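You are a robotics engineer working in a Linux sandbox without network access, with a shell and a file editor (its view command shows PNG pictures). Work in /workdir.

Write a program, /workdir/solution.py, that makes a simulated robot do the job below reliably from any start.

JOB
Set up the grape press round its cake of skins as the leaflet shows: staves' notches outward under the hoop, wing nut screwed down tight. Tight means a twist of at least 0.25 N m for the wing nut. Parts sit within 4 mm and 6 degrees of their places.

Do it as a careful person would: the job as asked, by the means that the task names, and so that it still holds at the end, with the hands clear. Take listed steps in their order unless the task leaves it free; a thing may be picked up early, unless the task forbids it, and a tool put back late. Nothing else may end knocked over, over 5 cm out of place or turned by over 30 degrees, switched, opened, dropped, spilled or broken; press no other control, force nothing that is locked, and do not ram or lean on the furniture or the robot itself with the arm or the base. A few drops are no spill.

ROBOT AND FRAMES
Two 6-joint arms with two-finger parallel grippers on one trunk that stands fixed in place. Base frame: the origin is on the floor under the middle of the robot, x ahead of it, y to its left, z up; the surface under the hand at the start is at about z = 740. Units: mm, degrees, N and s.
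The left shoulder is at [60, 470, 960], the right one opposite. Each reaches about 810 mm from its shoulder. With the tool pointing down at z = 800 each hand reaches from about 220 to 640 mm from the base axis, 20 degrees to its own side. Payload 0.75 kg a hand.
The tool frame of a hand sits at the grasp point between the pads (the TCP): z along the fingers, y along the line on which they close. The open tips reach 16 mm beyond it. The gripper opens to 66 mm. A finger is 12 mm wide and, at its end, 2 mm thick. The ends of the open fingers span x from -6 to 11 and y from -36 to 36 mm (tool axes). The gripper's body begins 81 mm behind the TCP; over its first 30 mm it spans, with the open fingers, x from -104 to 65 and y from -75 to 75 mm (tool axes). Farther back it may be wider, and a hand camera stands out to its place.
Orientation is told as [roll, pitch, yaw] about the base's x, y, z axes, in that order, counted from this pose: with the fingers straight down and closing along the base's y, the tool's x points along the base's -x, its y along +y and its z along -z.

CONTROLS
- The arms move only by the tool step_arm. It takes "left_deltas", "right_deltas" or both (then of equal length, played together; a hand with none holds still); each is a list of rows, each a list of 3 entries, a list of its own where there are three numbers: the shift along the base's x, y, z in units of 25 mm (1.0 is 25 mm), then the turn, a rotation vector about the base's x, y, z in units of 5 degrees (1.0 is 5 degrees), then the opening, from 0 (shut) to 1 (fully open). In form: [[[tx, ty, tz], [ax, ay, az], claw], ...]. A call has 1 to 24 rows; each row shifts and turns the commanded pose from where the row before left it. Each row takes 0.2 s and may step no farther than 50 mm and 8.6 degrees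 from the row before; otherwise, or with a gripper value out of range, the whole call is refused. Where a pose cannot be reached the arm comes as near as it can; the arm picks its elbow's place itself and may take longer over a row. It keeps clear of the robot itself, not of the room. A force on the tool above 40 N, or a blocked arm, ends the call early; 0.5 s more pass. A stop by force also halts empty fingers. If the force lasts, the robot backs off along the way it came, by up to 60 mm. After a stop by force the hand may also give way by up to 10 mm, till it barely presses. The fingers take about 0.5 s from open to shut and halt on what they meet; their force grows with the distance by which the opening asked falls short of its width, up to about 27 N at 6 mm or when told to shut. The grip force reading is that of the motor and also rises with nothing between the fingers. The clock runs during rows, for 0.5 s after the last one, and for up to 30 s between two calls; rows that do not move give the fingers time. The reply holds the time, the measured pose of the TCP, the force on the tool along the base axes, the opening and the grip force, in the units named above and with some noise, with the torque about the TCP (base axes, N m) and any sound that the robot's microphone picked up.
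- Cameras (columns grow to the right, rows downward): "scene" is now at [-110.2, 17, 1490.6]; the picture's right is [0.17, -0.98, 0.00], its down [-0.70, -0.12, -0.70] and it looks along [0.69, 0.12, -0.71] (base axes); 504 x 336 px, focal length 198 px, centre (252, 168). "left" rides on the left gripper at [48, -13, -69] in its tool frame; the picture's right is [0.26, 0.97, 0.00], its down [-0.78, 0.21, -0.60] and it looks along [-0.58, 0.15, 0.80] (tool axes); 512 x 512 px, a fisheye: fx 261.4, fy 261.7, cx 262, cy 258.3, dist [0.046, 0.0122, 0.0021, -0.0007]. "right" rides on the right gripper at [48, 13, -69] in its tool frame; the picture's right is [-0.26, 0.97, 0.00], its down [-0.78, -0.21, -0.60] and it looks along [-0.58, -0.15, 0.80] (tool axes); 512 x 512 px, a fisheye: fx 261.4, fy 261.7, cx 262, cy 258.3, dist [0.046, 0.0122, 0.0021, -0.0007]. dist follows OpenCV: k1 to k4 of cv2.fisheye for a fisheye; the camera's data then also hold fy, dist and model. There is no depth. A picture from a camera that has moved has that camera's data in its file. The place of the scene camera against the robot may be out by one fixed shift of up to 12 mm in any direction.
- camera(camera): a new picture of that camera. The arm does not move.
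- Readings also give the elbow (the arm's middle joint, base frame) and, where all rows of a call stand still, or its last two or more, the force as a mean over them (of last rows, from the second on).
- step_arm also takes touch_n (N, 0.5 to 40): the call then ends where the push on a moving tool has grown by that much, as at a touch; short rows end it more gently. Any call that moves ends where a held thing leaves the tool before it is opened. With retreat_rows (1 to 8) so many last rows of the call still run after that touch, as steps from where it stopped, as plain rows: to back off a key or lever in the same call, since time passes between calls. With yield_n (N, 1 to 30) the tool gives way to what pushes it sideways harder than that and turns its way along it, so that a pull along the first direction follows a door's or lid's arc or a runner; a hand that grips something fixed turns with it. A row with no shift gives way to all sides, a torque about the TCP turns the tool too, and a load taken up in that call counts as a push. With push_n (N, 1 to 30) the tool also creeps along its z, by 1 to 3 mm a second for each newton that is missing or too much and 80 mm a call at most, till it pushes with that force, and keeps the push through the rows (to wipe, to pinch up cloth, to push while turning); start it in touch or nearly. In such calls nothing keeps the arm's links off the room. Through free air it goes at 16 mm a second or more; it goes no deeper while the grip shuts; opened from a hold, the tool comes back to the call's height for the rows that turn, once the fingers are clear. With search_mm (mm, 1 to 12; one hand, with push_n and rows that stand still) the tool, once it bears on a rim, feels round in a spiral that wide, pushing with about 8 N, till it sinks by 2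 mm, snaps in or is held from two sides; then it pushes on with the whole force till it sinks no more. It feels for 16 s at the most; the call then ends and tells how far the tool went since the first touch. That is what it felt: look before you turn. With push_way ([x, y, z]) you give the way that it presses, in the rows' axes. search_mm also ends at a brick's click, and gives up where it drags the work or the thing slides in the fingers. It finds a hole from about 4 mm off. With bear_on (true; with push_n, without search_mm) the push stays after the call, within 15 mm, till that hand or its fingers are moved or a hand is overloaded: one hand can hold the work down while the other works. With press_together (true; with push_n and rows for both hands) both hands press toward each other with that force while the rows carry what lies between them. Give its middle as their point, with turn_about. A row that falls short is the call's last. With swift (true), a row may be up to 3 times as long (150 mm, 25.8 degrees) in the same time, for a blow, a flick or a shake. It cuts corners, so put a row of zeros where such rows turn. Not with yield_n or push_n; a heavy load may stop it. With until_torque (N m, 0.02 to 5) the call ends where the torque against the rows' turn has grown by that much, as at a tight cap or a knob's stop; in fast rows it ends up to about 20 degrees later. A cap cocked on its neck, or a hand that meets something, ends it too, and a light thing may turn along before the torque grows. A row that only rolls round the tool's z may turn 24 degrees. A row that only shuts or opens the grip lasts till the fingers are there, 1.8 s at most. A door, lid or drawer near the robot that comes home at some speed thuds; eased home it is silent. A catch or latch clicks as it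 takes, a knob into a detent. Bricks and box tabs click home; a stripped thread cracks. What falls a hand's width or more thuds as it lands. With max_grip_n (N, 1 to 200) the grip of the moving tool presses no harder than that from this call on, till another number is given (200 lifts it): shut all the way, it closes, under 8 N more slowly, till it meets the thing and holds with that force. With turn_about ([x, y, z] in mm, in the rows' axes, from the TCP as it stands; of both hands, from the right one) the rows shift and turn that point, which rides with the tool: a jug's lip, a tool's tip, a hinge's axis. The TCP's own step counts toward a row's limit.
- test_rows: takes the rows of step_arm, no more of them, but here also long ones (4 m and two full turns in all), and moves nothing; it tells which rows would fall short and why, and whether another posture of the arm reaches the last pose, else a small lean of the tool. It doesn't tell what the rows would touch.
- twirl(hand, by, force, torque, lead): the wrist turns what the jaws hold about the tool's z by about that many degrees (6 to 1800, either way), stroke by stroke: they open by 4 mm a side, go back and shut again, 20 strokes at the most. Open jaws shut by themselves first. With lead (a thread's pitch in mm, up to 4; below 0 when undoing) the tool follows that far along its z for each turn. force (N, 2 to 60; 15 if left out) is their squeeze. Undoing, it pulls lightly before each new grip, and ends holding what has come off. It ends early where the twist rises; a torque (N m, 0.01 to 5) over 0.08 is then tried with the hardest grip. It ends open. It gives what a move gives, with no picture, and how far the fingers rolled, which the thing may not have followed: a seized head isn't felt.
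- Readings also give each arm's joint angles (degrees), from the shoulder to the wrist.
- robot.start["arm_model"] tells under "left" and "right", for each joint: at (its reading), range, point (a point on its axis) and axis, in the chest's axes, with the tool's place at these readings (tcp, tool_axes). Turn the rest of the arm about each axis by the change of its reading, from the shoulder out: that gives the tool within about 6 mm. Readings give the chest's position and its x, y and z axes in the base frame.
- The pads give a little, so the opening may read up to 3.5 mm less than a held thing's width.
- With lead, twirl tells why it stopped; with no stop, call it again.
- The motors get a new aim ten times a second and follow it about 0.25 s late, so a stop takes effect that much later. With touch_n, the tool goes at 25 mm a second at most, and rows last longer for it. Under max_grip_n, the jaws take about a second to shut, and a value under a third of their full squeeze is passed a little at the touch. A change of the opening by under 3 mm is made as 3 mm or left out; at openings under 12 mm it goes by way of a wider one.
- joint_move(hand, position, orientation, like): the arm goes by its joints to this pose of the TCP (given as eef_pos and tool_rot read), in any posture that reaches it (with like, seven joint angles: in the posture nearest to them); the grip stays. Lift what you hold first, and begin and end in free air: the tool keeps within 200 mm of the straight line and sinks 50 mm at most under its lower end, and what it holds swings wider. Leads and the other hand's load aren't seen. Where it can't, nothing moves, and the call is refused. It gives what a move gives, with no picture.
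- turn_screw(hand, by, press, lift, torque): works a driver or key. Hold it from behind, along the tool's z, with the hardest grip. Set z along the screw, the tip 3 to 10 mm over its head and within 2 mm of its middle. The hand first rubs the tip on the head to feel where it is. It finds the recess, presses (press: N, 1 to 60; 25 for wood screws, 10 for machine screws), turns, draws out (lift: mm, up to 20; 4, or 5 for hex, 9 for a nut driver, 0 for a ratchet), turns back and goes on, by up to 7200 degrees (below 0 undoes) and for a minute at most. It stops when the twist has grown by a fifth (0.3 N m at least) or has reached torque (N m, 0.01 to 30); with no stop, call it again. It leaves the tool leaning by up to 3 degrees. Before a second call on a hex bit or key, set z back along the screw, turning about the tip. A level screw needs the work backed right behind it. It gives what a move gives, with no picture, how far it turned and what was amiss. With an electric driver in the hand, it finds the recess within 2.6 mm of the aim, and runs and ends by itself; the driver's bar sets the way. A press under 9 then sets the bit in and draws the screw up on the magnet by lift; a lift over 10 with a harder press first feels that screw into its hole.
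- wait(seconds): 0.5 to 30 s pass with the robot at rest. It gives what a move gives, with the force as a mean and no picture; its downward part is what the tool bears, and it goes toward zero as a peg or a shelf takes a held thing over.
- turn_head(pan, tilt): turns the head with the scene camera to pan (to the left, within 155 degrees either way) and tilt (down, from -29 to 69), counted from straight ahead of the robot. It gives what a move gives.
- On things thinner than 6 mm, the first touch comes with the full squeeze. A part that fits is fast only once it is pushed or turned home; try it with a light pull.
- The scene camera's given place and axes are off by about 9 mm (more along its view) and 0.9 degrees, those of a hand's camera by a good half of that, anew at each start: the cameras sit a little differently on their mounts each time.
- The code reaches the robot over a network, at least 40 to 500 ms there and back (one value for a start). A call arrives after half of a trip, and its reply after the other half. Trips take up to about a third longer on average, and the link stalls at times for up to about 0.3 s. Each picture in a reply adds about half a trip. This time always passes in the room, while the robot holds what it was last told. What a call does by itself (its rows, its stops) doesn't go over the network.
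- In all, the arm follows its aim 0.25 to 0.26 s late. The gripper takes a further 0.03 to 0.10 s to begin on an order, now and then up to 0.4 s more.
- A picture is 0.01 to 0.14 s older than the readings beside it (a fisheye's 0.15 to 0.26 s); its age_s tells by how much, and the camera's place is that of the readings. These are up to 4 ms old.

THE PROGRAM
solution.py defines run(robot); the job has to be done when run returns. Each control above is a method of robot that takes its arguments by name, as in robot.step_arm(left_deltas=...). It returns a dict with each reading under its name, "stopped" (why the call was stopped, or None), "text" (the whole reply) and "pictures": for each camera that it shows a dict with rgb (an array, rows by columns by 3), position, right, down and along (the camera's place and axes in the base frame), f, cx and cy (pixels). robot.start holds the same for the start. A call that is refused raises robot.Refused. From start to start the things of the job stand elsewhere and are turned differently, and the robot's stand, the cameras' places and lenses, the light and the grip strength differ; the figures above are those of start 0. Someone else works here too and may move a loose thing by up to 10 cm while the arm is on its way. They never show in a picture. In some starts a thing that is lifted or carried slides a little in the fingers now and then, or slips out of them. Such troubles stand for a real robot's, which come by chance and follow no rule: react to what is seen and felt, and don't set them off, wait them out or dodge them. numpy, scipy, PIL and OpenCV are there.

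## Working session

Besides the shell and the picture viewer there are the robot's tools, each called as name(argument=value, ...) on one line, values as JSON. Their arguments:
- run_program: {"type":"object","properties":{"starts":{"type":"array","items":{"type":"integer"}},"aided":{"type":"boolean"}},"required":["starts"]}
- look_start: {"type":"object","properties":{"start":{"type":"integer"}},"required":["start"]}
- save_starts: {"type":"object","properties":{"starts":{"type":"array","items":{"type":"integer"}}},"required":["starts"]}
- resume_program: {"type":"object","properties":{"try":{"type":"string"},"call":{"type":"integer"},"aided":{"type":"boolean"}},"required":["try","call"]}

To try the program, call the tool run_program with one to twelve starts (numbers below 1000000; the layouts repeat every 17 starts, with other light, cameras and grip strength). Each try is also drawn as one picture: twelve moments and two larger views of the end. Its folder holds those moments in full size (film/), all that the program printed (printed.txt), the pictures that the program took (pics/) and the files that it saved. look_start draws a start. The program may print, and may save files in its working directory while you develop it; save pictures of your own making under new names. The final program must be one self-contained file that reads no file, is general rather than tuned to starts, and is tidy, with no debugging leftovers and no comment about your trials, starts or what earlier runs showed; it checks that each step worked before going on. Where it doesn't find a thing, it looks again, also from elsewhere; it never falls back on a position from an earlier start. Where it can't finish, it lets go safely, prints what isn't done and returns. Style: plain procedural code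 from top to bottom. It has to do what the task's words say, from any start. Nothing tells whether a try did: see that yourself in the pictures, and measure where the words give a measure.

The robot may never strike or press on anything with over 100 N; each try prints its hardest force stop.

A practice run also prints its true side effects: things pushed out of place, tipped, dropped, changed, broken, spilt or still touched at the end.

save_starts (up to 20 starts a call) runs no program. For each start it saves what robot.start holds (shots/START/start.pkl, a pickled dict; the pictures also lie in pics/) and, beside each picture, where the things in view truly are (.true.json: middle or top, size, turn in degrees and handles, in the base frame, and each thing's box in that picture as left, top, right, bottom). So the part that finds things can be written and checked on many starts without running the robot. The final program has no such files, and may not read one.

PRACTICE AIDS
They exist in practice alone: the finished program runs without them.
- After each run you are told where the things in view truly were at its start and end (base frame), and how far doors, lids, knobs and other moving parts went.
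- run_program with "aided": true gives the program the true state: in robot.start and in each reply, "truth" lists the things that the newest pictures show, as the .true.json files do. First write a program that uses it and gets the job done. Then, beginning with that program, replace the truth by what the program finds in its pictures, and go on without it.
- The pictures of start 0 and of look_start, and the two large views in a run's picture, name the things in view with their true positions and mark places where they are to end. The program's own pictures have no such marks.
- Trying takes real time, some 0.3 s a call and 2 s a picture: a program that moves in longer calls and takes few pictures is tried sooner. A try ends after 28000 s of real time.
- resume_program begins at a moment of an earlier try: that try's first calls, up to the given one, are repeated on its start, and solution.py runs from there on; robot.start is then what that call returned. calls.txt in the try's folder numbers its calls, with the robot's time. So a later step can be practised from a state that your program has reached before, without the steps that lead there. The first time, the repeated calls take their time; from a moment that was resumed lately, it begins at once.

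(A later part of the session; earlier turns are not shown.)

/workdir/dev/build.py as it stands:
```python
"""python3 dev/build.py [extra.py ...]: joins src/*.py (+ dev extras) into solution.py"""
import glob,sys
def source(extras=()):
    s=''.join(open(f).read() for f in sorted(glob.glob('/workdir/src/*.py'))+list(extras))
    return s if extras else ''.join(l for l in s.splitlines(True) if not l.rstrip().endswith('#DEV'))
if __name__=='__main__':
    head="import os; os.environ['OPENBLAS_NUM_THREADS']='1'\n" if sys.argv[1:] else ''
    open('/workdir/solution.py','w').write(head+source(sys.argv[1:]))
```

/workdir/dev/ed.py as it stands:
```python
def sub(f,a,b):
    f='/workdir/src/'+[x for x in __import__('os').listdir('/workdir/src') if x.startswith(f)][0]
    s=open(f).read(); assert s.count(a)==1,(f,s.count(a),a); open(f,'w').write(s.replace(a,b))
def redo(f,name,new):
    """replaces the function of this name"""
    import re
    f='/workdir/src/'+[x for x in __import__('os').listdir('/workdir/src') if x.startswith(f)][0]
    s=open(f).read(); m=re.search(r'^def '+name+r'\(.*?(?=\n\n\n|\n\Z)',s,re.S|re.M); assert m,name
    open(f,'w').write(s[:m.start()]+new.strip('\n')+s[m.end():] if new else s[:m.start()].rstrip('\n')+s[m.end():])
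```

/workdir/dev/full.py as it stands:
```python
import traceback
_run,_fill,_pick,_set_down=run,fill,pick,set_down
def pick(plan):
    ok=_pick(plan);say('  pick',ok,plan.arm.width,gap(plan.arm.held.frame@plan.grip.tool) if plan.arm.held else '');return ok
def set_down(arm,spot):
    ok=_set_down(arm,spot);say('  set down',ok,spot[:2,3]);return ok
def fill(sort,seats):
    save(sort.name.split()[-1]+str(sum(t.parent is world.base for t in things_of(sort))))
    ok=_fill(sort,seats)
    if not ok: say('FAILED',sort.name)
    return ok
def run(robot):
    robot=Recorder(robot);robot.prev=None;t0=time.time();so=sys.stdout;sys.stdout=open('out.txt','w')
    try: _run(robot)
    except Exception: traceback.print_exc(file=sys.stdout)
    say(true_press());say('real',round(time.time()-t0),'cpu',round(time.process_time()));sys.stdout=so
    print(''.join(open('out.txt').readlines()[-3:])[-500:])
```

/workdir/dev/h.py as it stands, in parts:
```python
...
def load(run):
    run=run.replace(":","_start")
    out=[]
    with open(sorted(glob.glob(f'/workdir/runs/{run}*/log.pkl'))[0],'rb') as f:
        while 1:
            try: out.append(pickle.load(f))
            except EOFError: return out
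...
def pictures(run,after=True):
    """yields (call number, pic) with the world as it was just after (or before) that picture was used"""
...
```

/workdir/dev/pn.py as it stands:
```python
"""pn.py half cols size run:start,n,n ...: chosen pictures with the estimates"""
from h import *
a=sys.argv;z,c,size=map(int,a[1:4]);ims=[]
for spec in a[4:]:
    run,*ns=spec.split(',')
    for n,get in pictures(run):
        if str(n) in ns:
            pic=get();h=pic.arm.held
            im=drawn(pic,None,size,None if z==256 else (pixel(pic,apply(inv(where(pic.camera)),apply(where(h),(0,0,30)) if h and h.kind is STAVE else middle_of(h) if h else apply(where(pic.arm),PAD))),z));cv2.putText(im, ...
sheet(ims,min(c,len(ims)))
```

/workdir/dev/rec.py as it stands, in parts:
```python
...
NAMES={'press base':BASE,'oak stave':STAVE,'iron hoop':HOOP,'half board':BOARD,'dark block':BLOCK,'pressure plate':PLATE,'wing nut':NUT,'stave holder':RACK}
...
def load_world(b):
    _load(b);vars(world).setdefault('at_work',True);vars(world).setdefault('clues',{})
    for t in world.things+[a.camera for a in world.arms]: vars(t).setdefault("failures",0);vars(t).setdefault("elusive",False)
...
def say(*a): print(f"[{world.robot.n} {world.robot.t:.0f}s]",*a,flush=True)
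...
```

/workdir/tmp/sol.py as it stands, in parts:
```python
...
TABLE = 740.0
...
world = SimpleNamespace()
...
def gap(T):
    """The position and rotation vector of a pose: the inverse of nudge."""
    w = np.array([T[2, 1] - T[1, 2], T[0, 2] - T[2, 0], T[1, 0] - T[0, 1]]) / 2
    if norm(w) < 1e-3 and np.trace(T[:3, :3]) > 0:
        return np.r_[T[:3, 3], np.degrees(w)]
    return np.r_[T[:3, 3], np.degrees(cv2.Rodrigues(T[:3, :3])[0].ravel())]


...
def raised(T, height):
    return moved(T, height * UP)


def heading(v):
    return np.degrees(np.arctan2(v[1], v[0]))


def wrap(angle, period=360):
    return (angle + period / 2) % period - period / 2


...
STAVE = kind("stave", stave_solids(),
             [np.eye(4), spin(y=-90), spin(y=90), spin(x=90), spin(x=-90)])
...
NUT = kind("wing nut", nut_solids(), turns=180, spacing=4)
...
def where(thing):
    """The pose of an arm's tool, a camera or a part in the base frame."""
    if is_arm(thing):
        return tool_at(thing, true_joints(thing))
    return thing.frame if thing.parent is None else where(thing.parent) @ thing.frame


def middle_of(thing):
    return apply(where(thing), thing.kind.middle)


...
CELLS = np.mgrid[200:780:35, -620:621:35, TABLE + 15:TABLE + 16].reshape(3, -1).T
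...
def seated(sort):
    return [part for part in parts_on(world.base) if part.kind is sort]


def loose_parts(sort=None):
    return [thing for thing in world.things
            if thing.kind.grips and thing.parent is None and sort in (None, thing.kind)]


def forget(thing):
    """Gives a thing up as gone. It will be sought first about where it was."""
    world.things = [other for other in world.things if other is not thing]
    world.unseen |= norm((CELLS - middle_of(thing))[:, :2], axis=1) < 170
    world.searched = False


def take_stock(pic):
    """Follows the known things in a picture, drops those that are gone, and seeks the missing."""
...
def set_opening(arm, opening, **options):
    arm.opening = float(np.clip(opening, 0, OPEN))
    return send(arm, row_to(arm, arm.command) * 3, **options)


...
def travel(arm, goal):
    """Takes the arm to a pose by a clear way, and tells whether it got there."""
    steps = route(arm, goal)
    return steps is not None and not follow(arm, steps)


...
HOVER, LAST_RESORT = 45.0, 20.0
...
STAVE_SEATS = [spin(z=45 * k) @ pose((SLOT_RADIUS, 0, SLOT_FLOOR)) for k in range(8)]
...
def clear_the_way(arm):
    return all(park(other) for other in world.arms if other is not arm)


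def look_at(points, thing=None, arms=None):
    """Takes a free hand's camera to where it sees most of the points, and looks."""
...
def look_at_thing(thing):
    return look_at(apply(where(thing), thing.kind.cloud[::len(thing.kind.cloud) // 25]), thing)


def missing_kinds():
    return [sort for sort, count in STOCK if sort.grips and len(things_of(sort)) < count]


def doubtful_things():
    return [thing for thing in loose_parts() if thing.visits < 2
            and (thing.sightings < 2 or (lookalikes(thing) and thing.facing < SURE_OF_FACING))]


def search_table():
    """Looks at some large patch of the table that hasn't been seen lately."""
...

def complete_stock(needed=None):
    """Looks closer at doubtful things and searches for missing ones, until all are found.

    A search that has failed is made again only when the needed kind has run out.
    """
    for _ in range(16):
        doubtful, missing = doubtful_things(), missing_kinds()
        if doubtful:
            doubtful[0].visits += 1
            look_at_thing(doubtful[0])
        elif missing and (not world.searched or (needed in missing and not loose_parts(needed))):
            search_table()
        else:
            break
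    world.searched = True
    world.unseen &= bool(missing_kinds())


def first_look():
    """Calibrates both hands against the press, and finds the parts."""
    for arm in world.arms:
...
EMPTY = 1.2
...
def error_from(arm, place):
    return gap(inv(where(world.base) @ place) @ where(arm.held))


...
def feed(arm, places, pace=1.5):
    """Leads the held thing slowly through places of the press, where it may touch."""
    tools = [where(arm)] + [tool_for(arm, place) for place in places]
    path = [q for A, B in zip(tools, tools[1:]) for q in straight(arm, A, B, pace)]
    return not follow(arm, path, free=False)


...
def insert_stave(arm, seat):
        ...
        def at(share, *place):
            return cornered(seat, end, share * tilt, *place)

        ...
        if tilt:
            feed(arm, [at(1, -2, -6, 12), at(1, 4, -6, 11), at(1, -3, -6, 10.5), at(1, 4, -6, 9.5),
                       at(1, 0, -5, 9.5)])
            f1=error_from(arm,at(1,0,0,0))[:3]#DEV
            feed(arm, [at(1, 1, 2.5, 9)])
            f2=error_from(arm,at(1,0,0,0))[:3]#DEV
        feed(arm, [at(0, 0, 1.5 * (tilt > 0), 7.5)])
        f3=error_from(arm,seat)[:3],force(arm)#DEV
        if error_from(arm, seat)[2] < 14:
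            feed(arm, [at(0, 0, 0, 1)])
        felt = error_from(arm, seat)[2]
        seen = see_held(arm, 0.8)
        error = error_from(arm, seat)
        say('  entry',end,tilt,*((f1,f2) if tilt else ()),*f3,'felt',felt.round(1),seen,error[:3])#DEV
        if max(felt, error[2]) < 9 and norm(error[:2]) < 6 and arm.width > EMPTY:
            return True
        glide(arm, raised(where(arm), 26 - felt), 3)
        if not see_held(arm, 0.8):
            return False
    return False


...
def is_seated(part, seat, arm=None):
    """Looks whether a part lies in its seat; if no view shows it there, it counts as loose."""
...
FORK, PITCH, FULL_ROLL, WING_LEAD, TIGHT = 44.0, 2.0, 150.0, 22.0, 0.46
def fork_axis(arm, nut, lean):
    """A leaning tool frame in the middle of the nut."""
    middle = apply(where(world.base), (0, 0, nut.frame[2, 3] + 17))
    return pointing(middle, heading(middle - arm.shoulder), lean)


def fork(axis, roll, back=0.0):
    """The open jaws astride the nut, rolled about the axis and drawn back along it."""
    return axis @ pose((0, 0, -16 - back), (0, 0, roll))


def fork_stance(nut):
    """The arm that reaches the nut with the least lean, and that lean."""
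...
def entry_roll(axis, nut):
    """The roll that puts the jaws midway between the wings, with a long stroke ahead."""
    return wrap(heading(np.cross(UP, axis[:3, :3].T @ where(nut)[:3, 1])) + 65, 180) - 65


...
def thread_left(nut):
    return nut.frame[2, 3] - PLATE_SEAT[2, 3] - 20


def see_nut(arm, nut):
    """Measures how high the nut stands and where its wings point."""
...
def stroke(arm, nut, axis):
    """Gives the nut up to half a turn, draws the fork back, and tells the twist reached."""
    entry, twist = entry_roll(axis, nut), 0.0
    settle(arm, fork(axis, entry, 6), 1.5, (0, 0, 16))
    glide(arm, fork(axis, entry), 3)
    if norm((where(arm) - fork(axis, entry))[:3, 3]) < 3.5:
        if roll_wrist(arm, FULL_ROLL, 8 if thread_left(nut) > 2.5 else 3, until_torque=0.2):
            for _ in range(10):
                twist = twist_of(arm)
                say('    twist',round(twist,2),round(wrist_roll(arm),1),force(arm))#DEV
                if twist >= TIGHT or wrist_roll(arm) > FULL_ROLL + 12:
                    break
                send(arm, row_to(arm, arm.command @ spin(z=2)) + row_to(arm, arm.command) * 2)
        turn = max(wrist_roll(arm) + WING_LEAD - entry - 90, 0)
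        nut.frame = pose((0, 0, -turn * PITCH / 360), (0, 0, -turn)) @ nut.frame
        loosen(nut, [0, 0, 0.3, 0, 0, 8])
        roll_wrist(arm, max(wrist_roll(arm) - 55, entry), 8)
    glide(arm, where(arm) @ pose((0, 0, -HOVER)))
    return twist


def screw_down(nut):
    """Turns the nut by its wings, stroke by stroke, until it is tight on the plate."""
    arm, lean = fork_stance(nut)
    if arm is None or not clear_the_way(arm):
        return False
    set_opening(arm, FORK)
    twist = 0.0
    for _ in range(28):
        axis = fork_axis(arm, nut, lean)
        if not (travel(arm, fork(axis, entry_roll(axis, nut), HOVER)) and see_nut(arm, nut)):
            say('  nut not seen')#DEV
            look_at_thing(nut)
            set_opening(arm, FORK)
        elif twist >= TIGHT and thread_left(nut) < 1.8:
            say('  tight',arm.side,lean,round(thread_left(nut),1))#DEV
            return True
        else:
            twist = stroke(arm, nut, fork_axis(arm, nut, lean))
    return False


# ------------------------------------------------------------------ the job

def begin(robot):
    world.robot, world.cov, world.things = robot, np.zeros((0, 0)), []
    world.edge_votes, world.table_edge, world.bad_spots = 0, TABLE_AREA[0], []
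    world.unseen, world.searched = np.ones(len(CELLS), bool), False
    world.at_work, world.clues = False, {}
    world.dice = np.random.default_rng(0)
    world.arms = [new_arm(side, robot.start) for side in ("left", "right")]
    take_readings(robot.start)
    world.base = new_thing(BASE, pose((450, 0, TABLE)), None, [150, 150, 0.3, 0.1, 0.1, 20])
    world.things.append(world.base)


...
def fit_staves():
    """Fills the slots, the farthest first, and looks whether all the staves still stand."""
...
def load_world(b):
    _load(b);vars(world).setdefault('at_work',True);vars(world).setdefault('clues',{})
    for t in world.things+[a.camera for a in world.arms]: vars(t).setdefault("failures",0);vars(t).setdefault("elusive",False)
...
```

```bash
cd /workdir; cat src/g_plan.py
```

```text
# ------------------------------------------------------------------ choosing grips

PAD, TIP = np.array([3.0, 0.0, 10.5]), np.array([3.0, 0.0, 16.7])
HOVER, LAST_RESORT = 45.0, 20.0


def grips(sites, azimuth, width, most_lean=60, cost=0.0, step=10, fits=True):
    """Grips with level jaws at these sites, leaning about the line on which they close.

    A grip that doesn't fit serves only to carry the thing to a better place.
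    """
    return [SimpleNamespace(tool=pointing(site, azimuth + flip, lean) @ pose(-PAD), width=width,
                            cost=cost + (lean / 45) ** 2 + (lean < -5) * 0.5 + off,
                            least_room=1.5, fits=fits)
            for site, off in sites for flip in (0, 180)
            for lean in range(-most_lean, most_lean + 1, step)]


STAVE.grips = (
    grips([((-2.5, y, 91.5), abs(y) / 25) for y in (-8, 0, 8)], 90, 7, 65, step=5)
    + grips([((0, 0, 70), 1)], 90, 12, 130, cost=2)
    + grips([((-2.5, 0, 88), 0), ((-3, 0, 70), 0.5), ((3, 0, 70), 0.5)], 0, 38, 130, cost=1))
PINCHES = grips([((0, y, 93), abs(y) / 10) for y in (-14, 0, 14)], 90, 12, 50)
HOOP.grips = [grip for side in (45, 90, 135) for grip in
              grips([(apply(spin(z=side), (65, 0, 11)), 0)], side + 90, 4.8, 40, step=5)]
BOARD.grips = grips([((26, y, 25), abs(y) / 30) for y in (-24, -12, 0, 12, 24)], 90, 14)
BLOCK.grips = grips([((x, 0, 17), (x / 30) ** 2) for x in (-32, -22, -12, 0, 12, 22, 32)], 0, 24)
SLIDES = grips([((x, 0, 17), abs(x) / 30) for x in (-42, -32, -22, 22, 32, 42)], 0, 24, 50)
# A low lens sees a block end on, and loses its far end in the gloss.
for each in BLOCK.grips + SLIDES:
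    each.cost += max(60 - apply(each.tool, (48, 0, -69))[2], 0) / 7
PLATE.grips = grips([((0, 0, 15.5), 0)], 0, 34, 50, step=5)
NUT.grips = [grip for azimuth in (0, -22, 22) for grip in
             grips([((0, 0, 11), abs(azimuth) / 15)], azimuth, 32.2, 50, step=5)]
NUT.grips += grips([((x, 0, 26), 2) for x in (-24, 24)], 0, 8.2, fits=False)
NUT.grips += grips([((0, 0, 25), LAST_RESORT + 6)], 90, 60, fits=False)
NUT.grips += [grip for azimuth in (-40, 40) for grip in
              grips([((0, 0, 12), 5)], azimuth, 32.2, 50, fits=False)]
SHOVES = [SimpleNamespace(tool=pointing((0, 0, 0), azimuth, lean, roll) @ pose(-TIP), width=0,
                          cost=(lean / 45) ** 2, least_room=1.5)
          for azimuth in range(-80, 81, 20) for lean in range(0, 51, 10)
          for roll in range(-90, 91, 30)]


def cheapest(costs):
    """The arm and the grip with the least cost."""
    return np.unravel_index(costs.argmin(), costs.shape)


def approach(swing=0, tip=0, play=22, cost=0):
    """A way to aim open jaws at a thing, which they will swing or tip as they close."""
    return SimpleNamespace(swing=swing, tip=tip, play=play, cost=cost)


def swung(thing, angle):
    """The pose of a thing, turned about its own upright through its middle."""
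    return where(thing) @ pose(thing.kind.middle, angle * UP) @ pose(-thing.kind.middle)


def tipped(grip, angle):
    """A grip with the jaws out of level by this angle."""
    pad = apply(grip.tool, PAD)
    turn = pose(pad + abs(angle) / 7 * UP, angle * np.cross(UP, grip.tool[:3, 1])) @ pose(-pad)
    return SimpleNamespace(tool=turn @ grip.tool, width=grip.width, least_room=grip.least_room)


def grip_strain(frame, choices, lift):
    """For each arm and grip, the cost of holding a thing at this frame and above it."""
    tools = frame @ np.array([grip.tool for grip in choices])
    return np.array([np.maximum(strain(arm, tools), strain(arm, raised(tools, lift)))
                     for arm in world.arms])


def grip_costs(frame, choices, scene, play, lift=HOVER, own=()):
    """The same, with a cost for nearness to other things when the jaws have this play."""
    least = min(grip.least_room for grip in choices)
    cost = grip_strain(frame, choices, lift)
    tools = frame @ np.array([grip.tool for grip in choices])
    widths = np.array([grip.width for grip in choices])
    for width in set(widths):
        points = hand_points(min(width + play, OPEN))
        which = np.flatnonzero((widths == width) & np.isfinite(cost).any(0))
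        room = np.where(clearance(points, tools[which], list(own), FAR) > 0.8, FAR, -FAR)
        for height in (0, 14, 30, HOVER):
            left = room > least
            room[left] = np.minimum(room[left], clearance(
                points, raised(tools[which[left]], height), scene, floor=8))
        cost[:, which] += np.where(room > least, 8 / np.maximum(room, 1), np.inf)
    return cost


def approaches(thing):
    sort, T = thing.kind, where(thing)
    swings = range(0, 360, sort.turns) if sort in (PLATE, HOOP) else [0]
    ways = [approach(swing) for swing in swings]
    if len(swings) == 1 and T[2, 2] > 0.9 and T[2, 3] < TABLE + 2.5:
        ways += [approach(swing, play=22 + abs(swing) / 2, cost=abs(swing) / 6 - 1)
                 for swing in (-15, 15, -30, 30)]
        ways += [approach(swing, tip, 26 + abs(swing) / 2, LAST_RESORT + abs(tip) / 10 + abs(swing) / 6)
                 for swing in (0, -30, 30) for tip in (-12, 12, -24, 24)]
    return ways + [approach(swing, play=11, cost=LAST_RESORT + 2) for swing in swings]


def pick_options(thing, scene):
    """For each arm and grip, the least cost of taking the thing, and the approach that gives it."""
    sort, ways = thing.kind, approaches(thing)
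    costs = np.full((len(ways), 2, len(sort.grips)), np.inf)
    for cost, way in zip(costs, ways):
        if way.cost < costs.min() + LAST_RESORT / 2:
            choices = [tipped(grip, way.tip) if way.tip else grip for grip in sort.grips]
            cost[:] = grip_costs(swung(thing, way.swing), choices, scene, way.play,
                                 own=[(sort, where(thing))])
            widest = 30 if way.swing and sort is not PLATE else OPEN
            cost += [np.inf if grip.width > widest else way.cost + grip.cost for grip in sort.grips]
    return costs.min(0), np.array(ways)[costs.argmin(0)]


def resting_spots(sort, rest, scene):
    """Free places on the table where a thing could be set down in this way, at several yaws."""
    grid = np.mgrid[max(world.table_edge + 55, 260):620:30, -330:331:30].reshape(2, -1).T
    clouds = np.vstack([apply(T, other.cloud[::6]) for other, T in scene])
    clouds = np.vstack([clouds[clouds[:, 2] < TABLE + 130, :2], *world.bad_spots])
    room = np.array([norm(clouds - spot, axis=1).min() for spot in grid])
    level = moved(rest, -apply(rest, sort.middle) * [1, 1, 0])
    spread = norm(apply(level, sort.cloud)[:, :2], axis=1).max()
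    free = (room > spread + 14) & (grid[:, 0] > world.table_edge + spread + 10)
    return [pose((*spot, TABLE), (0, 0, yaw)) @ level
            for spot in grid[free] for yaw in range(0, 360, 20)]


def best_stopover(sort, rest, choices, before, after, scene):
    """Where to set a thing down, so that it can be taken again in a grip that suits its seat."""
    first = np.flatnonzero(np.isfinite(before).any(0))
    second = np.flatnonzero(np.isfinite(after).any(0))
    if not len(first) or not len(second):
        return None
    before, given = before[:, first], [choices[i] for i in first]
    after = after[:, second] + [sort.grips[i].cost for i in second]
    wanted = [sort.grips[i] for i in second]
    spots = resting_spots(sort, rest, scene)
    hopes = [(before + grip_strain(spot, given, HOVER)).min()
             + (after + grip_strain(spot, wanted, HOVER)).min() for spot in spots]
    best = SimpleNamespace(cost=np.inf)
    for tried, index in enumerate(np.argsort(hopes)):
        if hopes[index] + 1.3 >= best.cost or (tried > 25 and best.cost < np.inf) or tried > 300:
            break
        spot = spots[index]
        down = before + grip_costs(spot, given, scene, 14)
        cost = down.min() + (after + grip_costs(spot, wanted, scene, 22, own=[(sort, spot)])).min()
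        cost += sum(other is STAVE and norm((T - spot)[:3, 3]) < 110 for other, T in scene) / 2
        if cost < best.cost:
            side, grip = cheapest(down)
            best = SimpleNamespace(cost=cost, side=side, grip=first[grip], spot=spot)
    return best if best.cost < np.inf else None


def plan_stopover(thing, choices, before, after):
    """A stopover upright or, failing that, one from which the thing can be stood upright."""
    sort, scene = thing.kind, scene_without(thing)
    stop = best_stopover(sort, sort.rests[0], choices, before, after, scene)
    spots = resting_spots(sort, sort.rests[0], scene)[::7]
    if stop or not spots or not np.isfinite(after).any():
        return stop
    after = np.min([grip_strain(spot, sort.grips, HOVER) for spot in spots], 0)
    for index, grip in enumerate(sort.grips):
        points = hand_points(grip.width + 14)
        after[:, index] += 5 if height_of(points, (spots[0] @ grip.tool)[None]) > 15 else np.inf
    return best_stopover(sort, nearest_rest(sort, where(thing)), choices, before, after, scene)


def seat_costs(sort, seats, choices=None, shift=(0, 0, 0)):
    """For each seat, arm and grip, the cost of bringing a thing there and seeing it well.

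    A lens close to the spindle is blinded by it, and one straight over a stave misses its foot.
    """
    base, choices, costs = moved(where(world.base), shift), choices or sort.grips, []
    scene = scene_without(world.base) + [(BASE, base)]
    lenses = np.array([[(grip.tool @ arm.camera.frame)[:3, 3] for grip in choices]
                       for arm in world.arms])
    given = np.maximum(60 - norm(lenses[..., :2], axis=2), 0) / 12 * (sort is STAVE)
    given += [0 if grip.fits else np.inf for grip in choices]
    for seat in seats:
        squint = np.maximum(70 - norm(apply(seat, lenses) - SPINDLE_TOP * UP, axis=2), 0) / 12
        costs.append(given + squint + grip_costs(raised(base @ seat, sort.short), choices, scene,
                                                 4, sort.lift - sort.short))
    return np.array(costs)


def as_plan(thing, ways, side, grip, cost, spot=None):
    return SimpleNamespace(thing=thing, arm=world.arms[side], grip=thing.kind.grips[grip],
                           way=ways[side, grip], cost=cost, spot=spot)


def plan_move(sort, seats):
    """Which loose thing of this kind to take, and how, to fill one of these seats."""
    after = seat_costs(sort, seats).min(0)
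    options, plans = [], []
    for thing in loose_parts(sort):
        before, ways = pick_options(thing, scene_without(thing))
        before += thing.failures * world.dice.uniform(0, 4, before.shape)
        options.append((thing, before, ways))
        plans.append(as_plan(thing, ways, *cheapest(before + after), (before + after).min()))
    if all(plan.cost > 11 for plan in plans):
        for thing, before, ways in sorted(options, key=lambda option: option[1].min())[:2]:
            stop = plan_stopover(thing, sort.grips, before, after)
            if stop:
                plans.append(as_plan(thing, ways, stop.side, stop.grip, stop.cost + 5, stop.spot))
    best = min(plans, key=lambda plan: plan.cost, default=None)
    return best if best and best.cost < np.inf else None


def later_cost(part, site, *more):
    """The cost of taking a part when its turn comes, with the press at this site."""
    gone = [other for other in loose_parts() if ORDER.index(other.kind) <= ORDER.index(part.kind)]
    press = [(sort, site) for sort in (BASE, *more)]
    return pick_options(part, scene_without(world.base, *gone) + press)[0].min()


def plan_to_free(part, site):
    """How to move a part, if it could hardly be taken once the press is built at this site."""
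    if later_cost(part, site, BUILT) < 13:
        return None
    before, ways = pick_options(part, scene_without(part))
    stop = plan_stopover(part, part.kind.grips, before, np.zeros(before.shape))
    return stop and as_plan(part, ways, stop.side, stop.grip, stop.cost, stop.spot)


def plan_site():
    """Where the press stands or, if it keeps slots or parts out of reach there, a little nearer."""
    def effort(shift):
        site = moved(home, shift)
        if clearance(BASE.marks, site[None], scene_without(world.base)) < 3 and shift.any():
            return np.inf
        slots = seat_costs(STAVE, STAVE_SEATS, shift=shift) + [grip.cost for grip in STAVE.grips]
        parts = sum(min(later_cost(part, site), 30) for part in barred)
        return min(slots.min((1, 2)).max(), 30) + parts + norm(shift) / 20

    home = where(world.base)
    barred = [part for part in loose_parts() if later_cost(part, home) > LAST_RESORT]
    lines = [(arm.shoulder - home[:3, 3]) * [1, 1, 0] for arm in world.arms]
    shifts = [np.zeros(3)] + [far * line / norm(line) for far in (12, 22, 32) for line in lines]
    return home if effort(shifts[0]) < 5.2 else moved(home, min(shifts, key=effort))


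# ------------------------------------------------------------------ where the parts belong

STAVE_SEATS = [spin(z=45 * k) @ pose((SLOT_RADIUS, 0, SLOT_FLOOR)) for k in range(8)]
HOOP_SEAT = pose((0, 0, SLOT_FLOOR + 80), (0, 0, 90))
BOARD_SEATS = [spin(z=yaw) @ pose((0.8, 0, CAKE_TOP)) for yaw in (90, -90)]
BLOCK_SEATS = [pose((x, 0, CAKE_TOP + 35.5), (0, 0, 90)) for x in (21.5, -21.5)]
PLATE_SEAT = pose((0, 0, CAKE_TOP + 59.5))
NUT_SEAT = pose((0, 0, SPINDLE_TOP - 8))
# How high above its seat a part first meets the press, how far above and outside the seat it is
# first brought, and how well it has to be lined up.
STAVE.lift, STAVE.aside, HOOP.short = 42, 12, 25
HOOP.mouth, HOOP.lift, HOOP.aside, HOOP.slack = 22, 134, 0, 1.5
BOARD.inward, BLOCK.inward, PLATE.inward = 1.6, 1.0, 0
BOARD.mouth, BOARD.lift, BOARD.aside, BOARD.slack = 30, 58, 22, 1.0
BLOCK.mouth, BLOCK.lift, BLOCK.aside, BLOCK.slack = 6, 36, 16, 1.0
PLATE.mouth, PLATE.lift, PLATE.aside, PLATE.slack = 44, 80, 0, 0.8
NUT.mouth, NUT.lift, NUT.aside, NUT.slack = 8, 30, 0, 0.8


def outward(seat):
    return spin(z=heading(seat[:3, 3]))[:3, 0]


def all_turns(seat, step):
    return [seat @ spin(z=yaw) for yaw in range(0, 360, step)]
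```

```bash
cd /workdir/dev; grep -h "tight" ../runs/03[4-9]*/out.txt ../runs/04*/out.txt | grep -v "Not done" | awk '{printf "%s ", $NF} END{print ""}'; cat > nu.py <<'E'
from h import *
L=load(sys.argv[1])
for i,(name,k,r) in enumerate(L):
    if name=='camera' and i+1<len(L) and L[i+1][2] and L[i-1][1]['n']>int(sys.argv[2]):
        load_world(L[i+1][2]);nut=seated(NUT)[0];t=[q for q in r['truth'] if q['name']=='wing nut'][0]
        print(L[i-1][1]['n']+1,round(thread_left(nut),1),'true',t['centre'][2]-937,'sd',np.sqrt(np.diag(world.cov[nut.at,nut.at])),'yaw',wrap(heading(where(nut)[:3,0])-t['yaw'],180).round(1),gap(nut.frame)[[0,1,3,4]])
E
python3 nu.py 041:87 925; grep -c twist ../runs/037*/out.txt;  grep -h twist ../runs/037*/out.txt | awk '{printf "%s ", $4} END{print ""}'
```

```text
1.7 1.4 1.6 1.6 0.7 1.2 1.5 0.9 1.1 1.0 1.4 1.3 1.1 1.1 1.4 0.9 0.6 1.5 1.1 1.0 1.4 1.3 
../runs/037_start68/out.txt:19
../runs/037_start69/out.txt:7
../runs/037_start71/out.txt:14
../runs/037_start72/out.txt:0
../runs/037_start73/out.txt:4
../runs/037_start75/out.txt:4
../runs/037_start76/out.txt:4
../runs/037_start77/out.txt:20
../runs/037_start78/out.txt:16
../runs/037_start80/out.txt:17
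../runs/037_start82/out.txt:7
../runs/037_start84/out.txt:4
0.12 0.12 0.12 0.19 0.16 0.28 0.29 0.29 0.3 0.25 -0.04 0.06 0.15 0.16 0.14 0.24 0.27 0.37 0.47 0.05 0.18 0.29 0.33 0.44 0.43 0.55 -0.01 0.1 0.11 0.12 0.16 0.18 0.26 0.33 0.35 0.45 0.01 0.24 0.39 0.5 0.04 0.3 0.41 0.49 0.01 0.21 0.45 0.48 0.04 0.27 0.44 0.6 0.04 -0.0 0.05 0.09 0.07 0.13 0.13 0.11 0.18 0.21 -0.03 -0.0 0.04 0.14 0.31 0.36 0.37 0.41 0.46 0.56 -0.05 0.07 0.13 0.11 0.12 0.2 0.22 0.18 0.02 0.04 0.0 0.14 0.35 0.43 0.42 0.47 0.04 0.12 0.1 0.2 0.23 0.24 0.28 0.31 0.34 0.39 -0.01 0.06 0.12 0.24 0.36 0.41 0.51 0.07 0.19 0.3 0.32 0.4 0.41 0.47 -0.01 0.15 0.43 0.49 Traceback (most recent call last):
  File "/workdir/dev/nu.py", line 5, in <module>
    load_world(L[i+1][2]);nut=seated(NUT)[0];t=[q for q in r['truth'] if q['name']=='wing nut'][0]
                              ~~~~~~~~~~~^^^
IndexError: list index out of range
```

```bash
cd /workdir/dev; cat ask.py; cat ed.py; cat res.py; cat res.json; cat > w85.py <<'E'
from h import *
for n,get in pictures('041:85'):
    if 327<n<410:
        pic=get();eye=where(pic.camera)[:3,3]
        t=[q for q in world.robot.truth if 'oak' in q['name'] and q['tilt']>10 and norm(np.array(q['centre'])-middle_of(world.base))<120]
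        print(n,pic.arm.side,round(norm(eye-middle_of(world.base))),[(q['centre'],q['tilt']) for q in t],[(middle_of(s),s.sightings,s.misses) for s in loose_parts(STAVE)])
E
python3 w85.py
```

```text
"""ask.py run lo hi kind: replays pictures through askew_fits"""
from h import *
run,lo,hi=sys.argv[1],int(sys.argv[2]),int(sys.argv[3]);sort=getattr(sol,sys.argv[4]);clues={}
for n,get in pictures(run):
    if not lo<=n<=hi: continue
    pic=get();world.clues=clues;tr=[t for t in world.robot.truth or [] if NAMES.get(t['name']) is sort]
    odd=[t for t in tr if t['tilt']>8]
    world.things=[t for t in world.things if not(t.kind is sort and t.parent is None and (where(t)[2,2]<.9 or any(norm(middle_of(t)-o['centre'])<45 for o in odd)))]
    t0=time.process_time();fits=askew_fits(pic,sort);dt=time.process_time()-t0
    out=[]
    for f in sorted(filter(None,fits),key=lambda f:-f.merit)[:3]:
        T=where(pic.camera)@f.view;m=apply(T,sort.middle);d=min([norm(m-t['centre']) for t in tr],default=-1)
        out.append(f"{m.round()} t{np.degrees(np.arccos(T[2,2])):.0f} d{d:.0f} e{f.edges:.2f} f{f.fill:.2f} m{f.merit:.0f}"+('*' if convincing(f,.56) else ''))
    eye=where(pic.camera)[:3,3]
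    print(n,f'{dt:.1f}s',[(np.array(t['centre']).round(),t['tilt'],round(norm(eye-t['centre']))) for t in odd],' | '.join(out))
def sub(f,a,b):
    f='/workdir/src/'+[x for x in __import__('os').listdir('/workdir/src') if x.startswith(f)][0]
    s=open(f).read(); assert s.count(a)==1,(f,s.count(a),a); open(f,'w').write(s.replace(a,b))
def redo(f,name,new):
    """replaces the function of this name"""
    import re
    f='/workdir/src/'+[x for x in __import__('os').listdir('/workdir/src') if x.startswith(f)][0]
    s=open(f).read(); m=re.search(r'^def '+name+r'\(.*?(?=\n\n\n|\n\Z)',s,re.S|re.M); assert m,name
    open(f,'w').write(s[:m.start()]+new.strip('\n')+s[m.end():] if new else s[:m.start()].rstrip('\n')+s[m.end():])
import os,json
def run(robot):
    ck,steps=json.load(open('/workdir/dev/res.json'))[os.getcwd().split('start')[-1]]
    t0=time.time();so=sys.stdout;sys.stdout=open('out.txt','w')
    try:
        resume(robot,ck)
        for s in steps: say(s,eval(s))
    except Exception: traceback.print_exc(file=sys.stdout)
    say(true_press());say('real',round(time.time()-t0));sys.stdout=so
    print(''.join(open('out.txt').readlines()[-3:])[-400:])
{"77":["037_start77/ck_plate0.pkl",["centre_blocks(2.0)","centre_blocks(0.9)"]]}
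328 left 160 [([375.0, -46.0, 824.0], 21)] [(array([487.5, 277.6, 754.7]), 3, 0)]
333 right 204 [([375.0, -46.0, 824.0], 21)] [(array([487.4, 277.4, 754.7]), 3, 0)]
336 right 180 [([375.0, -46.0, 824.0], 21)] [(array([360.3, -46.4, 820. ]), 1, 0), (array([487.3, 277.3, 754.7]), 3, 0)]
339 right 185 [([375.0, -46.0, 824.0], 21)] [(array([487.2, 277.1, 754.7]), 3, 0)]
342 right 255 [([375.0, -46.0, 824.0], 21)] [(array([487.3, 277.2, 754.7]), 3, 0)]
347 left 394 [([375.0, -46.0, 824.0], 21)] [(array([487.3, 276.8, 754.4]), 4, 0)]
351 right 321 [([375.0, -46.0, 824.0], 21)] [(array([487.4, 277. , 754.3]), 4, 0)]
354 right 495 [([375.0, -46.0, 824.0], 21)] [(array([487.4, 277.2, 754.3]), 4, 0)]
358 left 471 [([375.0, -46.0, 824.0], 21)] [(array([487.5, 277.1, 754.3]), 4, 0)]
363 right 519 [([375.0, -46.0, 824.0], 21)] [(array([487.5, 277.2, 754.3]), 4, 0)]
369 left 355 [([375.0, -46.0, 824.0], 21)] [(array([487.5, 277.1, 754.3]), 4, 0)]
373 left 200 [([375.0, -46.0, 824.0], 21)] [(array([487.7, 277. , 754.3]), 4, 0)]
376 left 421 [([375.0, -46.0, 824.0], 21)] [(array([487.7, 277. , 754.3]), 4, 0)]
381 right 386 [([375.0, -46.0, 824.0], 21)] [(array([487.8, 277.3, 754.3]), 4, 0)]
385 right 196 [([375.0, -46.0, 824.0], 21)] [(array([487.9, 277.4, 754.3]), 4, 0)]
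389 right 584 [([375.0, -46.0, 824.0], 21)] [(array([488. , 277.7, 754.3]), 4, 0)]
394 left 204 [([375.0, -46.0, 824.0], 21)] [(array([488.1, 277.7, 754.3]), 4, 1)]
398 left 581 [([375.0, -46.0, 824.0], 21)] [(array([488.1, 277.7, 754.3]), 4, 1)]
402 right 466 [([375.0, -46.0, 824.0], 21)] [(array([488.2, 277.9, 754.3]), 1, 1)]
406 left 306 [([375.0, -46.0, 824.0], 21)] []
```

```bash
cd /workdir/dev; python3 ask.py 041:85 328 394 STAVE | cut -c1-260 | awk 'NR<=5 || NR==12 || NR==15 || NR==17'; python3 pn.py 256 3 440 041:85,339,342,373
```

```text
328 0.2s [(array([375., -46., 824.]), 21, 170), (array([482., 282., 757.]), 78, 364)] 
333 0.3s [(array([375., -46., 824.]), 21, 187), (array([482., 282., 757.]), 78, 494)] 
336 0.4s [(array([375., -46., 824.]), 21, 169), (array([482., 282., 757.]), 78, 430)] [371. -53. 823.] t21 d9 e0.78 f0.96 m115* | [366. -46. 803.] t160 d23 e0.73 f0.96 m67* | [367. -46. 803.] t160 d23 e0.74 f0.98 m67*
339 0.5s [(array([375., -46., 824.]), 21, 173), (array([482., 282., 757.]), 78, 447)] [365. -46. 808.] t161 d19 e0.72 f0.90 m64*
342 0.5s [(array([375., -46., 824.]), 21, 228), (array([482., 282., 757.]), 78, 514)] 
373 0.4s [(array([375., -46., 824.]), 21, 262), (array([482., 282., 757.]), 78, 243)] 
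385 0.4s [(array([375., -46., 824.]), 21, 214), (array([482., 282., 757.]), 78, 460)] 
394 0.5s [(array([375., -46., 824.]), 21, 258), (array([482., 282., 757.]), 78, 255)] [493. 266. 780.] t149 d30 e0.60 f0.98 m34* | [479. 274. 761.] t84 d9 e0.49 f0.90 m34
```

View /workdir/tmp/a.png

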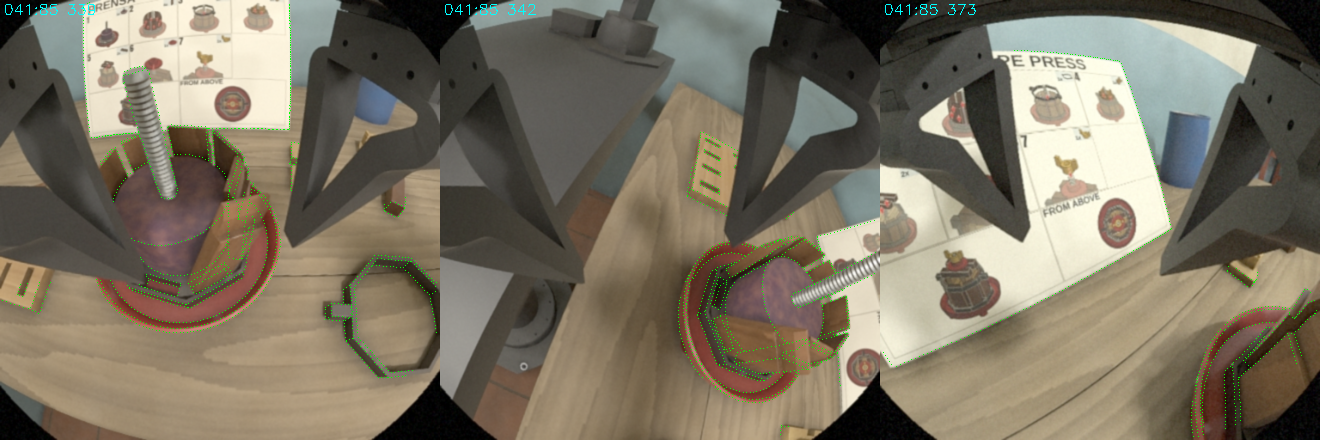

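```bash
cd /workdir/dev; cat > e44.py <<'E'
from ed import *
sub('j',"""        if error_from(arm, seat)[2] < 14:
            feed(arm, [at(0, 0, 0, 1)])
""","""        for height in (1, -4):
            if 3 < error_from(arm, seat)[2] < height + 13:
                feed(arm, [raised(seat, height)])
                f3+=(error_from(arm,seat)[2].round(1),)#DEV
""")
sub('j',"if max(felt, error[2]) < 9 and norm(error[:2]) < 6 and arm.width > EMPTY:","if felt < 4.5 and error[2] < 8 and norm(error[:2]) < 6 and arm.width > EMPTY:")
sub('k',"PLATE_SEAT[2, 3] - 20","PLATE_SEAT[2, 3] - 21.2")
sub('k',"thread_left(nut) > 2.5","thread_left(nut) > 1.3")
redo('k','screw_down','''
def screw_down(nut):
    """Turns the nut by its wings, stroke by stroke, until it is tight on the plate.

    The higher it looks, the more strokes in a row have to end tight.
    """
    arm, lean = fork_stance(nut)
    if arm is None or not clear_the_way(arm):
        return False
    set_opening(arm, FORK)
    tight = 0
    for _ in range(28):
        axis = fork_axis(arm, nut, lean)
        if not (travel(arm, fork(axis, entry_roll(axis, nut), HOVER)) and see_nut(arm, nut)):
            say('  nut not seen')#DEV
            look_at_thing(nut)
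            set_opening(arm, FORK)
        elif tight and thread_left(nut) < 0.7 * min(tight, 3):
            say('  tight',arm.side,lean,tight,round(thread_left(nut),1))#DEV
            return True
        else:
            tight = tight + 1 if stroke(arm, nut, fork_axis(arm, nut, lean)) >= TIGHT else 0
    return False
''')
sub('d',"""    world.searched = False


def take_stock""","""    world.searched, world.lost_at = False, np.r_[middle_of(thing)[:2], TABLE + 50]


def take_stock""")
redo('h','complete_stock','''
def complete_stock(needed=None):
    """Looks closer at doubtful things and searches for missing ones, until all are found.

    A search that has failed is made again only when the needed kind has run out.
    """
    for turn in range(18):
        doubtful, missing = doubtful_things(), missing_kinds()
        if doubtful:
            doubtful[0].visits += 1
            look_at_thing(doubtful[0])
        elif not missing or (world.searched and (needed not in missing or loose_parts(needed))):
            break
        elif world.at_work and turn % 3 == 0:
            look_at(world.lost_at + world.dice.normal(0, [30, 30, 15], (25, 3)))
        else:
            search_table()
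    world.searched = True
    world.unseen &= bool(missing_kinds())
''')
sub('z',"world.at_work, world.clues = False, {}","world.at_work, world.clues, world.lost_at = False, {}, CELLS.mean(0)")
E
python3 e44.py; sed -i "s/vars(world).setdefault('clues',{})/vars(world).setdefault('clues',{});vars(world).setdefault('lost_at',CELLS.mean(0))/" rec.py
cat > sl.py <<'E'
"""natural slip-outs: kind, height, what became of it"""
from h import *
for d in sorted(glob.glob('/workdir/runs/0*/out.txt')):
    run=d.split('/')[3]
    if run[:3] not in sys.argv[1:]: continue
    T=open(d).read().split('\n');ns=[int(l[1:].split()[0]) for i,l in enumerate(T) if 'LOST' in l and not any('DROP' in x for x in T[max(i-3,0):i])]
    if not ns: continue
    L=load(run);calls=[(i,e) for i,e in enumerate(L) if e[0] not in('world','start')]
    for n in ns:
        m=n
        while m>1 and not (calls[m-1][1][2].get('stopped')): m-=1
        i=calls[m-1][0];b=next(e[2] for e in L[i::-1] if e[0]=='world' and e[2]);load_world(b);arm=next((a for a in world.arms if a.held),None)
        if arm is None:
            b=next(e[2] for e in L[calls[n-1][0]:] if e[0]=='world' and e[2]);sort=None;arm=world.arms['right_deltas' in calls[m-1][1][1]]
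        else: sort=arm.held.kind
        kinds=[l.split('] ')[1].split(' left')[0].split(' right')[0] for l in T if ' lean ' in l and int(l[1:].split()[0])<n]
        r=calls[m-1][1][2];after=[(q['name'],q['centre'],q['tilt']) for _,e in calls[n:n+14] if e[0]=='camera' for q in e[2].get('truth') or [] if q['tilt']>8 and q['name'] in NAMES]
        print(run,n,n-m,kinds[-1],np.round(r[arm.side+'_eef_pos']),str(r.get('stopped'))[:30],after[-1:] )
E
python3 sl.py 032 033 034 037 041
```

```text
032_start20 262 0 stave [ 440.   89. 1059.] stopped in row 11 (left hand): [('oak stave', [535.0, 129.0, 759.0], 90)]
033_start34 354 0 hoop [ 386. -192.  802.] stopped in row 6 (right hand): []
033_start34 690 0 block [ 503. -286.  816.] stopped in row 7 (right hand): []
033_start38 143 0 stave [404. 113. 879.] stopped in row 6 (left hand):  [('oak stave', [370.0, 63.0, 746.0], 90)]
033_start38 167 0 stave [320. -33. 933.] stopped in row 11 (left hand): [('oak stave', [309.0, 26.0, 746.0], 90)]
033_start38 254 0 stave [518. 337. 884.] stopped in row 7 (left hand):  [('oak stave', [309.0, 26.0, 746.0], 90)]
033_start40 613 0 stave [304. -33. 882.] stopped in row 6 (right hand): [('oak stave', [310.0, -88.0, 759.0], 90)]Traceback (most recent call last):
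  File "/workdir/dev/sl.py", line 12, in <module>
    i=calls[m-1][0];b=next(e[2] for e in L[i::-1] if e[0]=='world' and e[2]);load_world(b);arm=next((a for a in world.arms if a.held),None)
                      ~~~~^^^^^^^^^^^^^^^^^^^^^^^^^^^^^^^^^^^^^^^^^^^^^^^^^^
StopIteration
```

```bash
cd /workdir/dev; python3 - <<'E'
s=open('sl.py').read()
a=s.index("        i=calls[m-1][0]");b=s.index("        kinds=")
s=s[:a]+"        arm=SimpleNamespace(side='right' if 'right_deltas' in calls[m-1][1][1] else 'left')\n"+s[b:]
open('sl.py','w').write(s)
E
python3 sl.py 033 034 037 041 | cut -c1-170
```

```text
033_start34 354 0 hoop [ 386. -192.  802.] stopped in row 6 (right hand): []
033_start34 690 0 block [ 503. -286.  816.] stopped in row 7 (right hand): []
033_start38 143 0 stave [404. 113. 879.] stopped in row 6 (left hand):  [('oak stave', [370.0, 63.0, 746.0], 90)]
033_start38 167 0 stave [320. -33. 933.] stopped in row 11 (left hand): [('oak stave', [309.0, 26.0, 746.0], 90)]
033_start38 254 0 stave [518. 337. 884.] stopped in row 7 (left hand):  [('oak stave', [309.0, 26.0, 746.0], 90)]
033_start40 613 0 stave [304. -33. 882.] stopped in row 6 (right hand): [('oak stave', [310.0, -88.0, 759.0], 90)]
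033_start44 131 130 stave [ 247. -439. 1092.] None [('oak stave', [549.0, 173.0, 763.0], 118)]
033_start44 596 0 stave [488. 268. 803.] stopped in row 7 (left hand):  [('oak stave', [550.0, 175.0, 762.0], 118)]
034_start62 632 0 half board [ 523. -266.  820.] stopped in row 7 (right hand): []
034_start62 740 0 block [ 513. -353.  955.] stopped in row 14 (right hand) [('dark block', [408.0, -481.0, 752.0], 180)]
037_start68 528 0 block [ 449. -504.  812.] stopped in row 7 (right hand): []
037_start69 263 0 stave [623. 357. 916.] stopped in row 4 (left hand):  []
037_start73 641 0 block [ 583. -444.  860.] stopped in row 5 (right hand): [('dark block', [533.0, -452.0, 752.0], 180)]
037_start73 683 0 block [ 511. -480.  810.] stopped in row 7 (right hand): []
```

```bash
cd /workdir/dev; cat > mkck.py <<'E'
"""mkck.py run n: a checkpoint from the log, just before picture n+1"""
from h import *
L=load(sys.argv[1]);n=int(sys.argv[2])
b=next(e[2] for e in L if e[0]=='world' and e[1]['n']==n and e[2])
open(f"/workdir/runs/{sys.argv[1].replace(':','_start')}/ck_{n}.pkl",'wb').write(pickle.dumps((n,b)))
E
python3 mkck.py 041:85 327; cat > res.json <<'E'
{"85":["041_start85/ck_327.pkl",["is_seated(s:=min(loose_parts(STAVE),key=lambda t:norm(middle_of(t)-middle_of(world.base))),min(STAVE_SEATS,key=lambda q:norm((where(world.base)@q-where(s))[:3,3])),world.arms[0]) if 0 else (lambda s:is_seated(s,min(STAVE_SEATS,key=lambda q:norm((where(world.base)@q-where(s))[:3,3])),world.arms[0]))(min(loose_parts(STAVE),key=lambda t:norm(middle_of(t)-middle_of(world.base))))","fit_staves()"]]}
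E
cd ..; python3 dev/build.py dev/rec.py dev/full.py dev/res.py
```

```text
(no output)
```

resume_program(try="041_start85", call=327, aided=true)

```text
start 85: the program ran to its end; ended at 888 s after 44 calls; force stops 0; side effects: none; picture: runs/042_start85/film.png
truly, at the start (base frame, mm): press base middle [419.0, 3.0, 840.0], turned -100.0 degrees; oak stave middle [609.0, 217.0, 791.0], turned -164.0 degrees; oak stave middle [596.0, 80.0, 791.0], turned -170.0 degrees; oak stave middle [418.0, 432.0, 791.0], turned -111.0 degrees; oak stave middle [359.0, 499.0, 791.0], turned -89.0 degrees; oak stave middle [639.0, -93.0, 791.0], turned 100.0 degrees; oak stave middle [609.0, 300.0, 791.0], turned 114.0 degrees; oak stave middle [512.0, 182.0, 791.0], turned 172.0 degrees; oak stave middle [559.0, 172.0, 791.0], turned -29.0 degrees; iron hoop middle [336.0, -242.0, 749.0], turned 84.0 degrees; half board middle [566.0, -164.0, 760.0], turned -99.0 degrees; dark block middle [526.0, -312.0, 752.0], turned -29.0 degrees; half board middle [635.0, -330.0, 760.0], turned -1.0 degrees; dark block middle [470.0, -478.0, 752.0], turned 54.0 degrees; pressure plate middle [369.0, -408.0, 750.0], turned -166.0 degrees; wing nut middle [516.0, 256.0, 757.0], turned -6.0 degrees
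truly, at the end (base frame, mm): press base middle [419.0, 3.0, 840.0], turned -100.0 degrees; oak stave middle [410.0, -56.0, 818.0], turned -100.0 degrees; oak stave middle [375.0, -46.0, 824.0], turned -146.0 degrees; oak stave middle [480.0, -8.0, 817.0], turned -10.0 degrees; oak stave middle [454.0, -47.0, 817.0], turned -56.0 degrees; oak stave middle [385.0, 53.0, 817.0], turned 125.0 degrees; oak stave middle [482.0, 282.0, 757.0], turned 0.0 degrees; oak stave middle [430.0, 63.0, 817.0], turned 80.0 degrees; oak stave middle [469.0, 38.0, 817.0], turned 35.0 degrees; iron hoop middle [336.0, -242.0, 749.0], turned 84.0 degrees; half board middle [566.0, -164.0, 760.0], turned -99.0 degrees; dark block middle [526.0, -312.0, 752.0], turned -29.0 degrees; half board middle [635.0, -330.0, 760.0], turned -1.0 degrees; dark block middle [470.0, -478.0, 752.0], turned 54.0 degrees; pressure plate middle [369.0, -408.0, 750.0], turned -166.0 degrees; wing nut middle [516.0, 255.0, 757.0], turned -3.0 degrees
[371 888s] fit_staves() False
[371 888s] base [419.   3.] -100.0 est[-2.9 -5.4] 60/3 66/21 62/0 61/0 61/0 61/0
[371 888s] real 97
```

```bash
cd /workdir/dev; cut -c1-250 ../runs/042_start85/out.txt; sed -i "s/041:85/042:85/; s/327<n<410/n>0/" w85.py; python3 w85.py | cut -c1-220
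```

```text
[328 764s]   seated? [ 0.5 -0.9  0.4 -0.2 -0.  -0.3] ('true-base', array([11., 60., 77.]), 80.0, 0, 'est', array([13.1, 60.3, 77.4]))
[328 764s] is_seated(s:=min(loose_parts(STAVE),key=lambda t:norm(middle_of(t)-middle_of(world.base))),min(STAVE_SEATS,key=lambda q:norm((where(world.base)@q-where(s))[:3,3])),world.arms[0]) if 0 else (lambda s:is_seated(s,min(STAVE_SEATS,key=lambda q
[328 764s] checkpoint stave8
[328 764s] stave NO PLAN []
[328 764s] stave NO PLAN []
[349 827s] stave NO PLAN []
[371 888s] stave NO PLAN []
[371 888s] FAILED stave
[371 888s] fit_staves() False
[371 888s] base [419.   3.] -100.0 est[-2.9 -5.4] 60/3 66/21 62/0 61/0 61/0 61/0
[371 888s] real 97
328 left 160 [([375.0, -46.0, 824.0], 21)] []
333 right 465 [([375.0, -46.0, 824.0], 21)] []
336 right 454 [([375.0, -46.0, 824.0], 21)] []
339 right 383 [([375.0, -46.0, 824.0], 21)] []
342 right 355 [([375.0, -46.0, 824.0], 21)] []
346 left 248 [([375.0, -46.0, 824.0], 21)] []
349 left 265 [([375.0, -46.0, 824.0], 21)] []
352 left 227 [([375.0, -46.0, 824.0], 21)] []
355 left 265 [([375.0, -46.0, 824.0], 21)] []
359 right 545 [([375.0, -46.0, 824.0], 21)] []
362 right 284 [([375.0, -46.0, 824.0], 21)] []
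365 right 470 [([375.0, -46.0, 824.0], 21)] []
368 right 229 [([375.0, -46.0, 824.0], 21)] []
371 right 217 [([375.0, -46.0, 824.0], 21)] []
```

```bash
cd /workdir/dev; cat > res.json <<'E'
{"85":["041_start85/ck_327.pkl",["(lambda s:is_seated(s,s.seat,world.arms[0]))(min(seated(STAVE),key=lambda t:norm(middle_of(t)-[375,-46,824])))","fit_staves()"]]}
E
```

```text
(no output)
```

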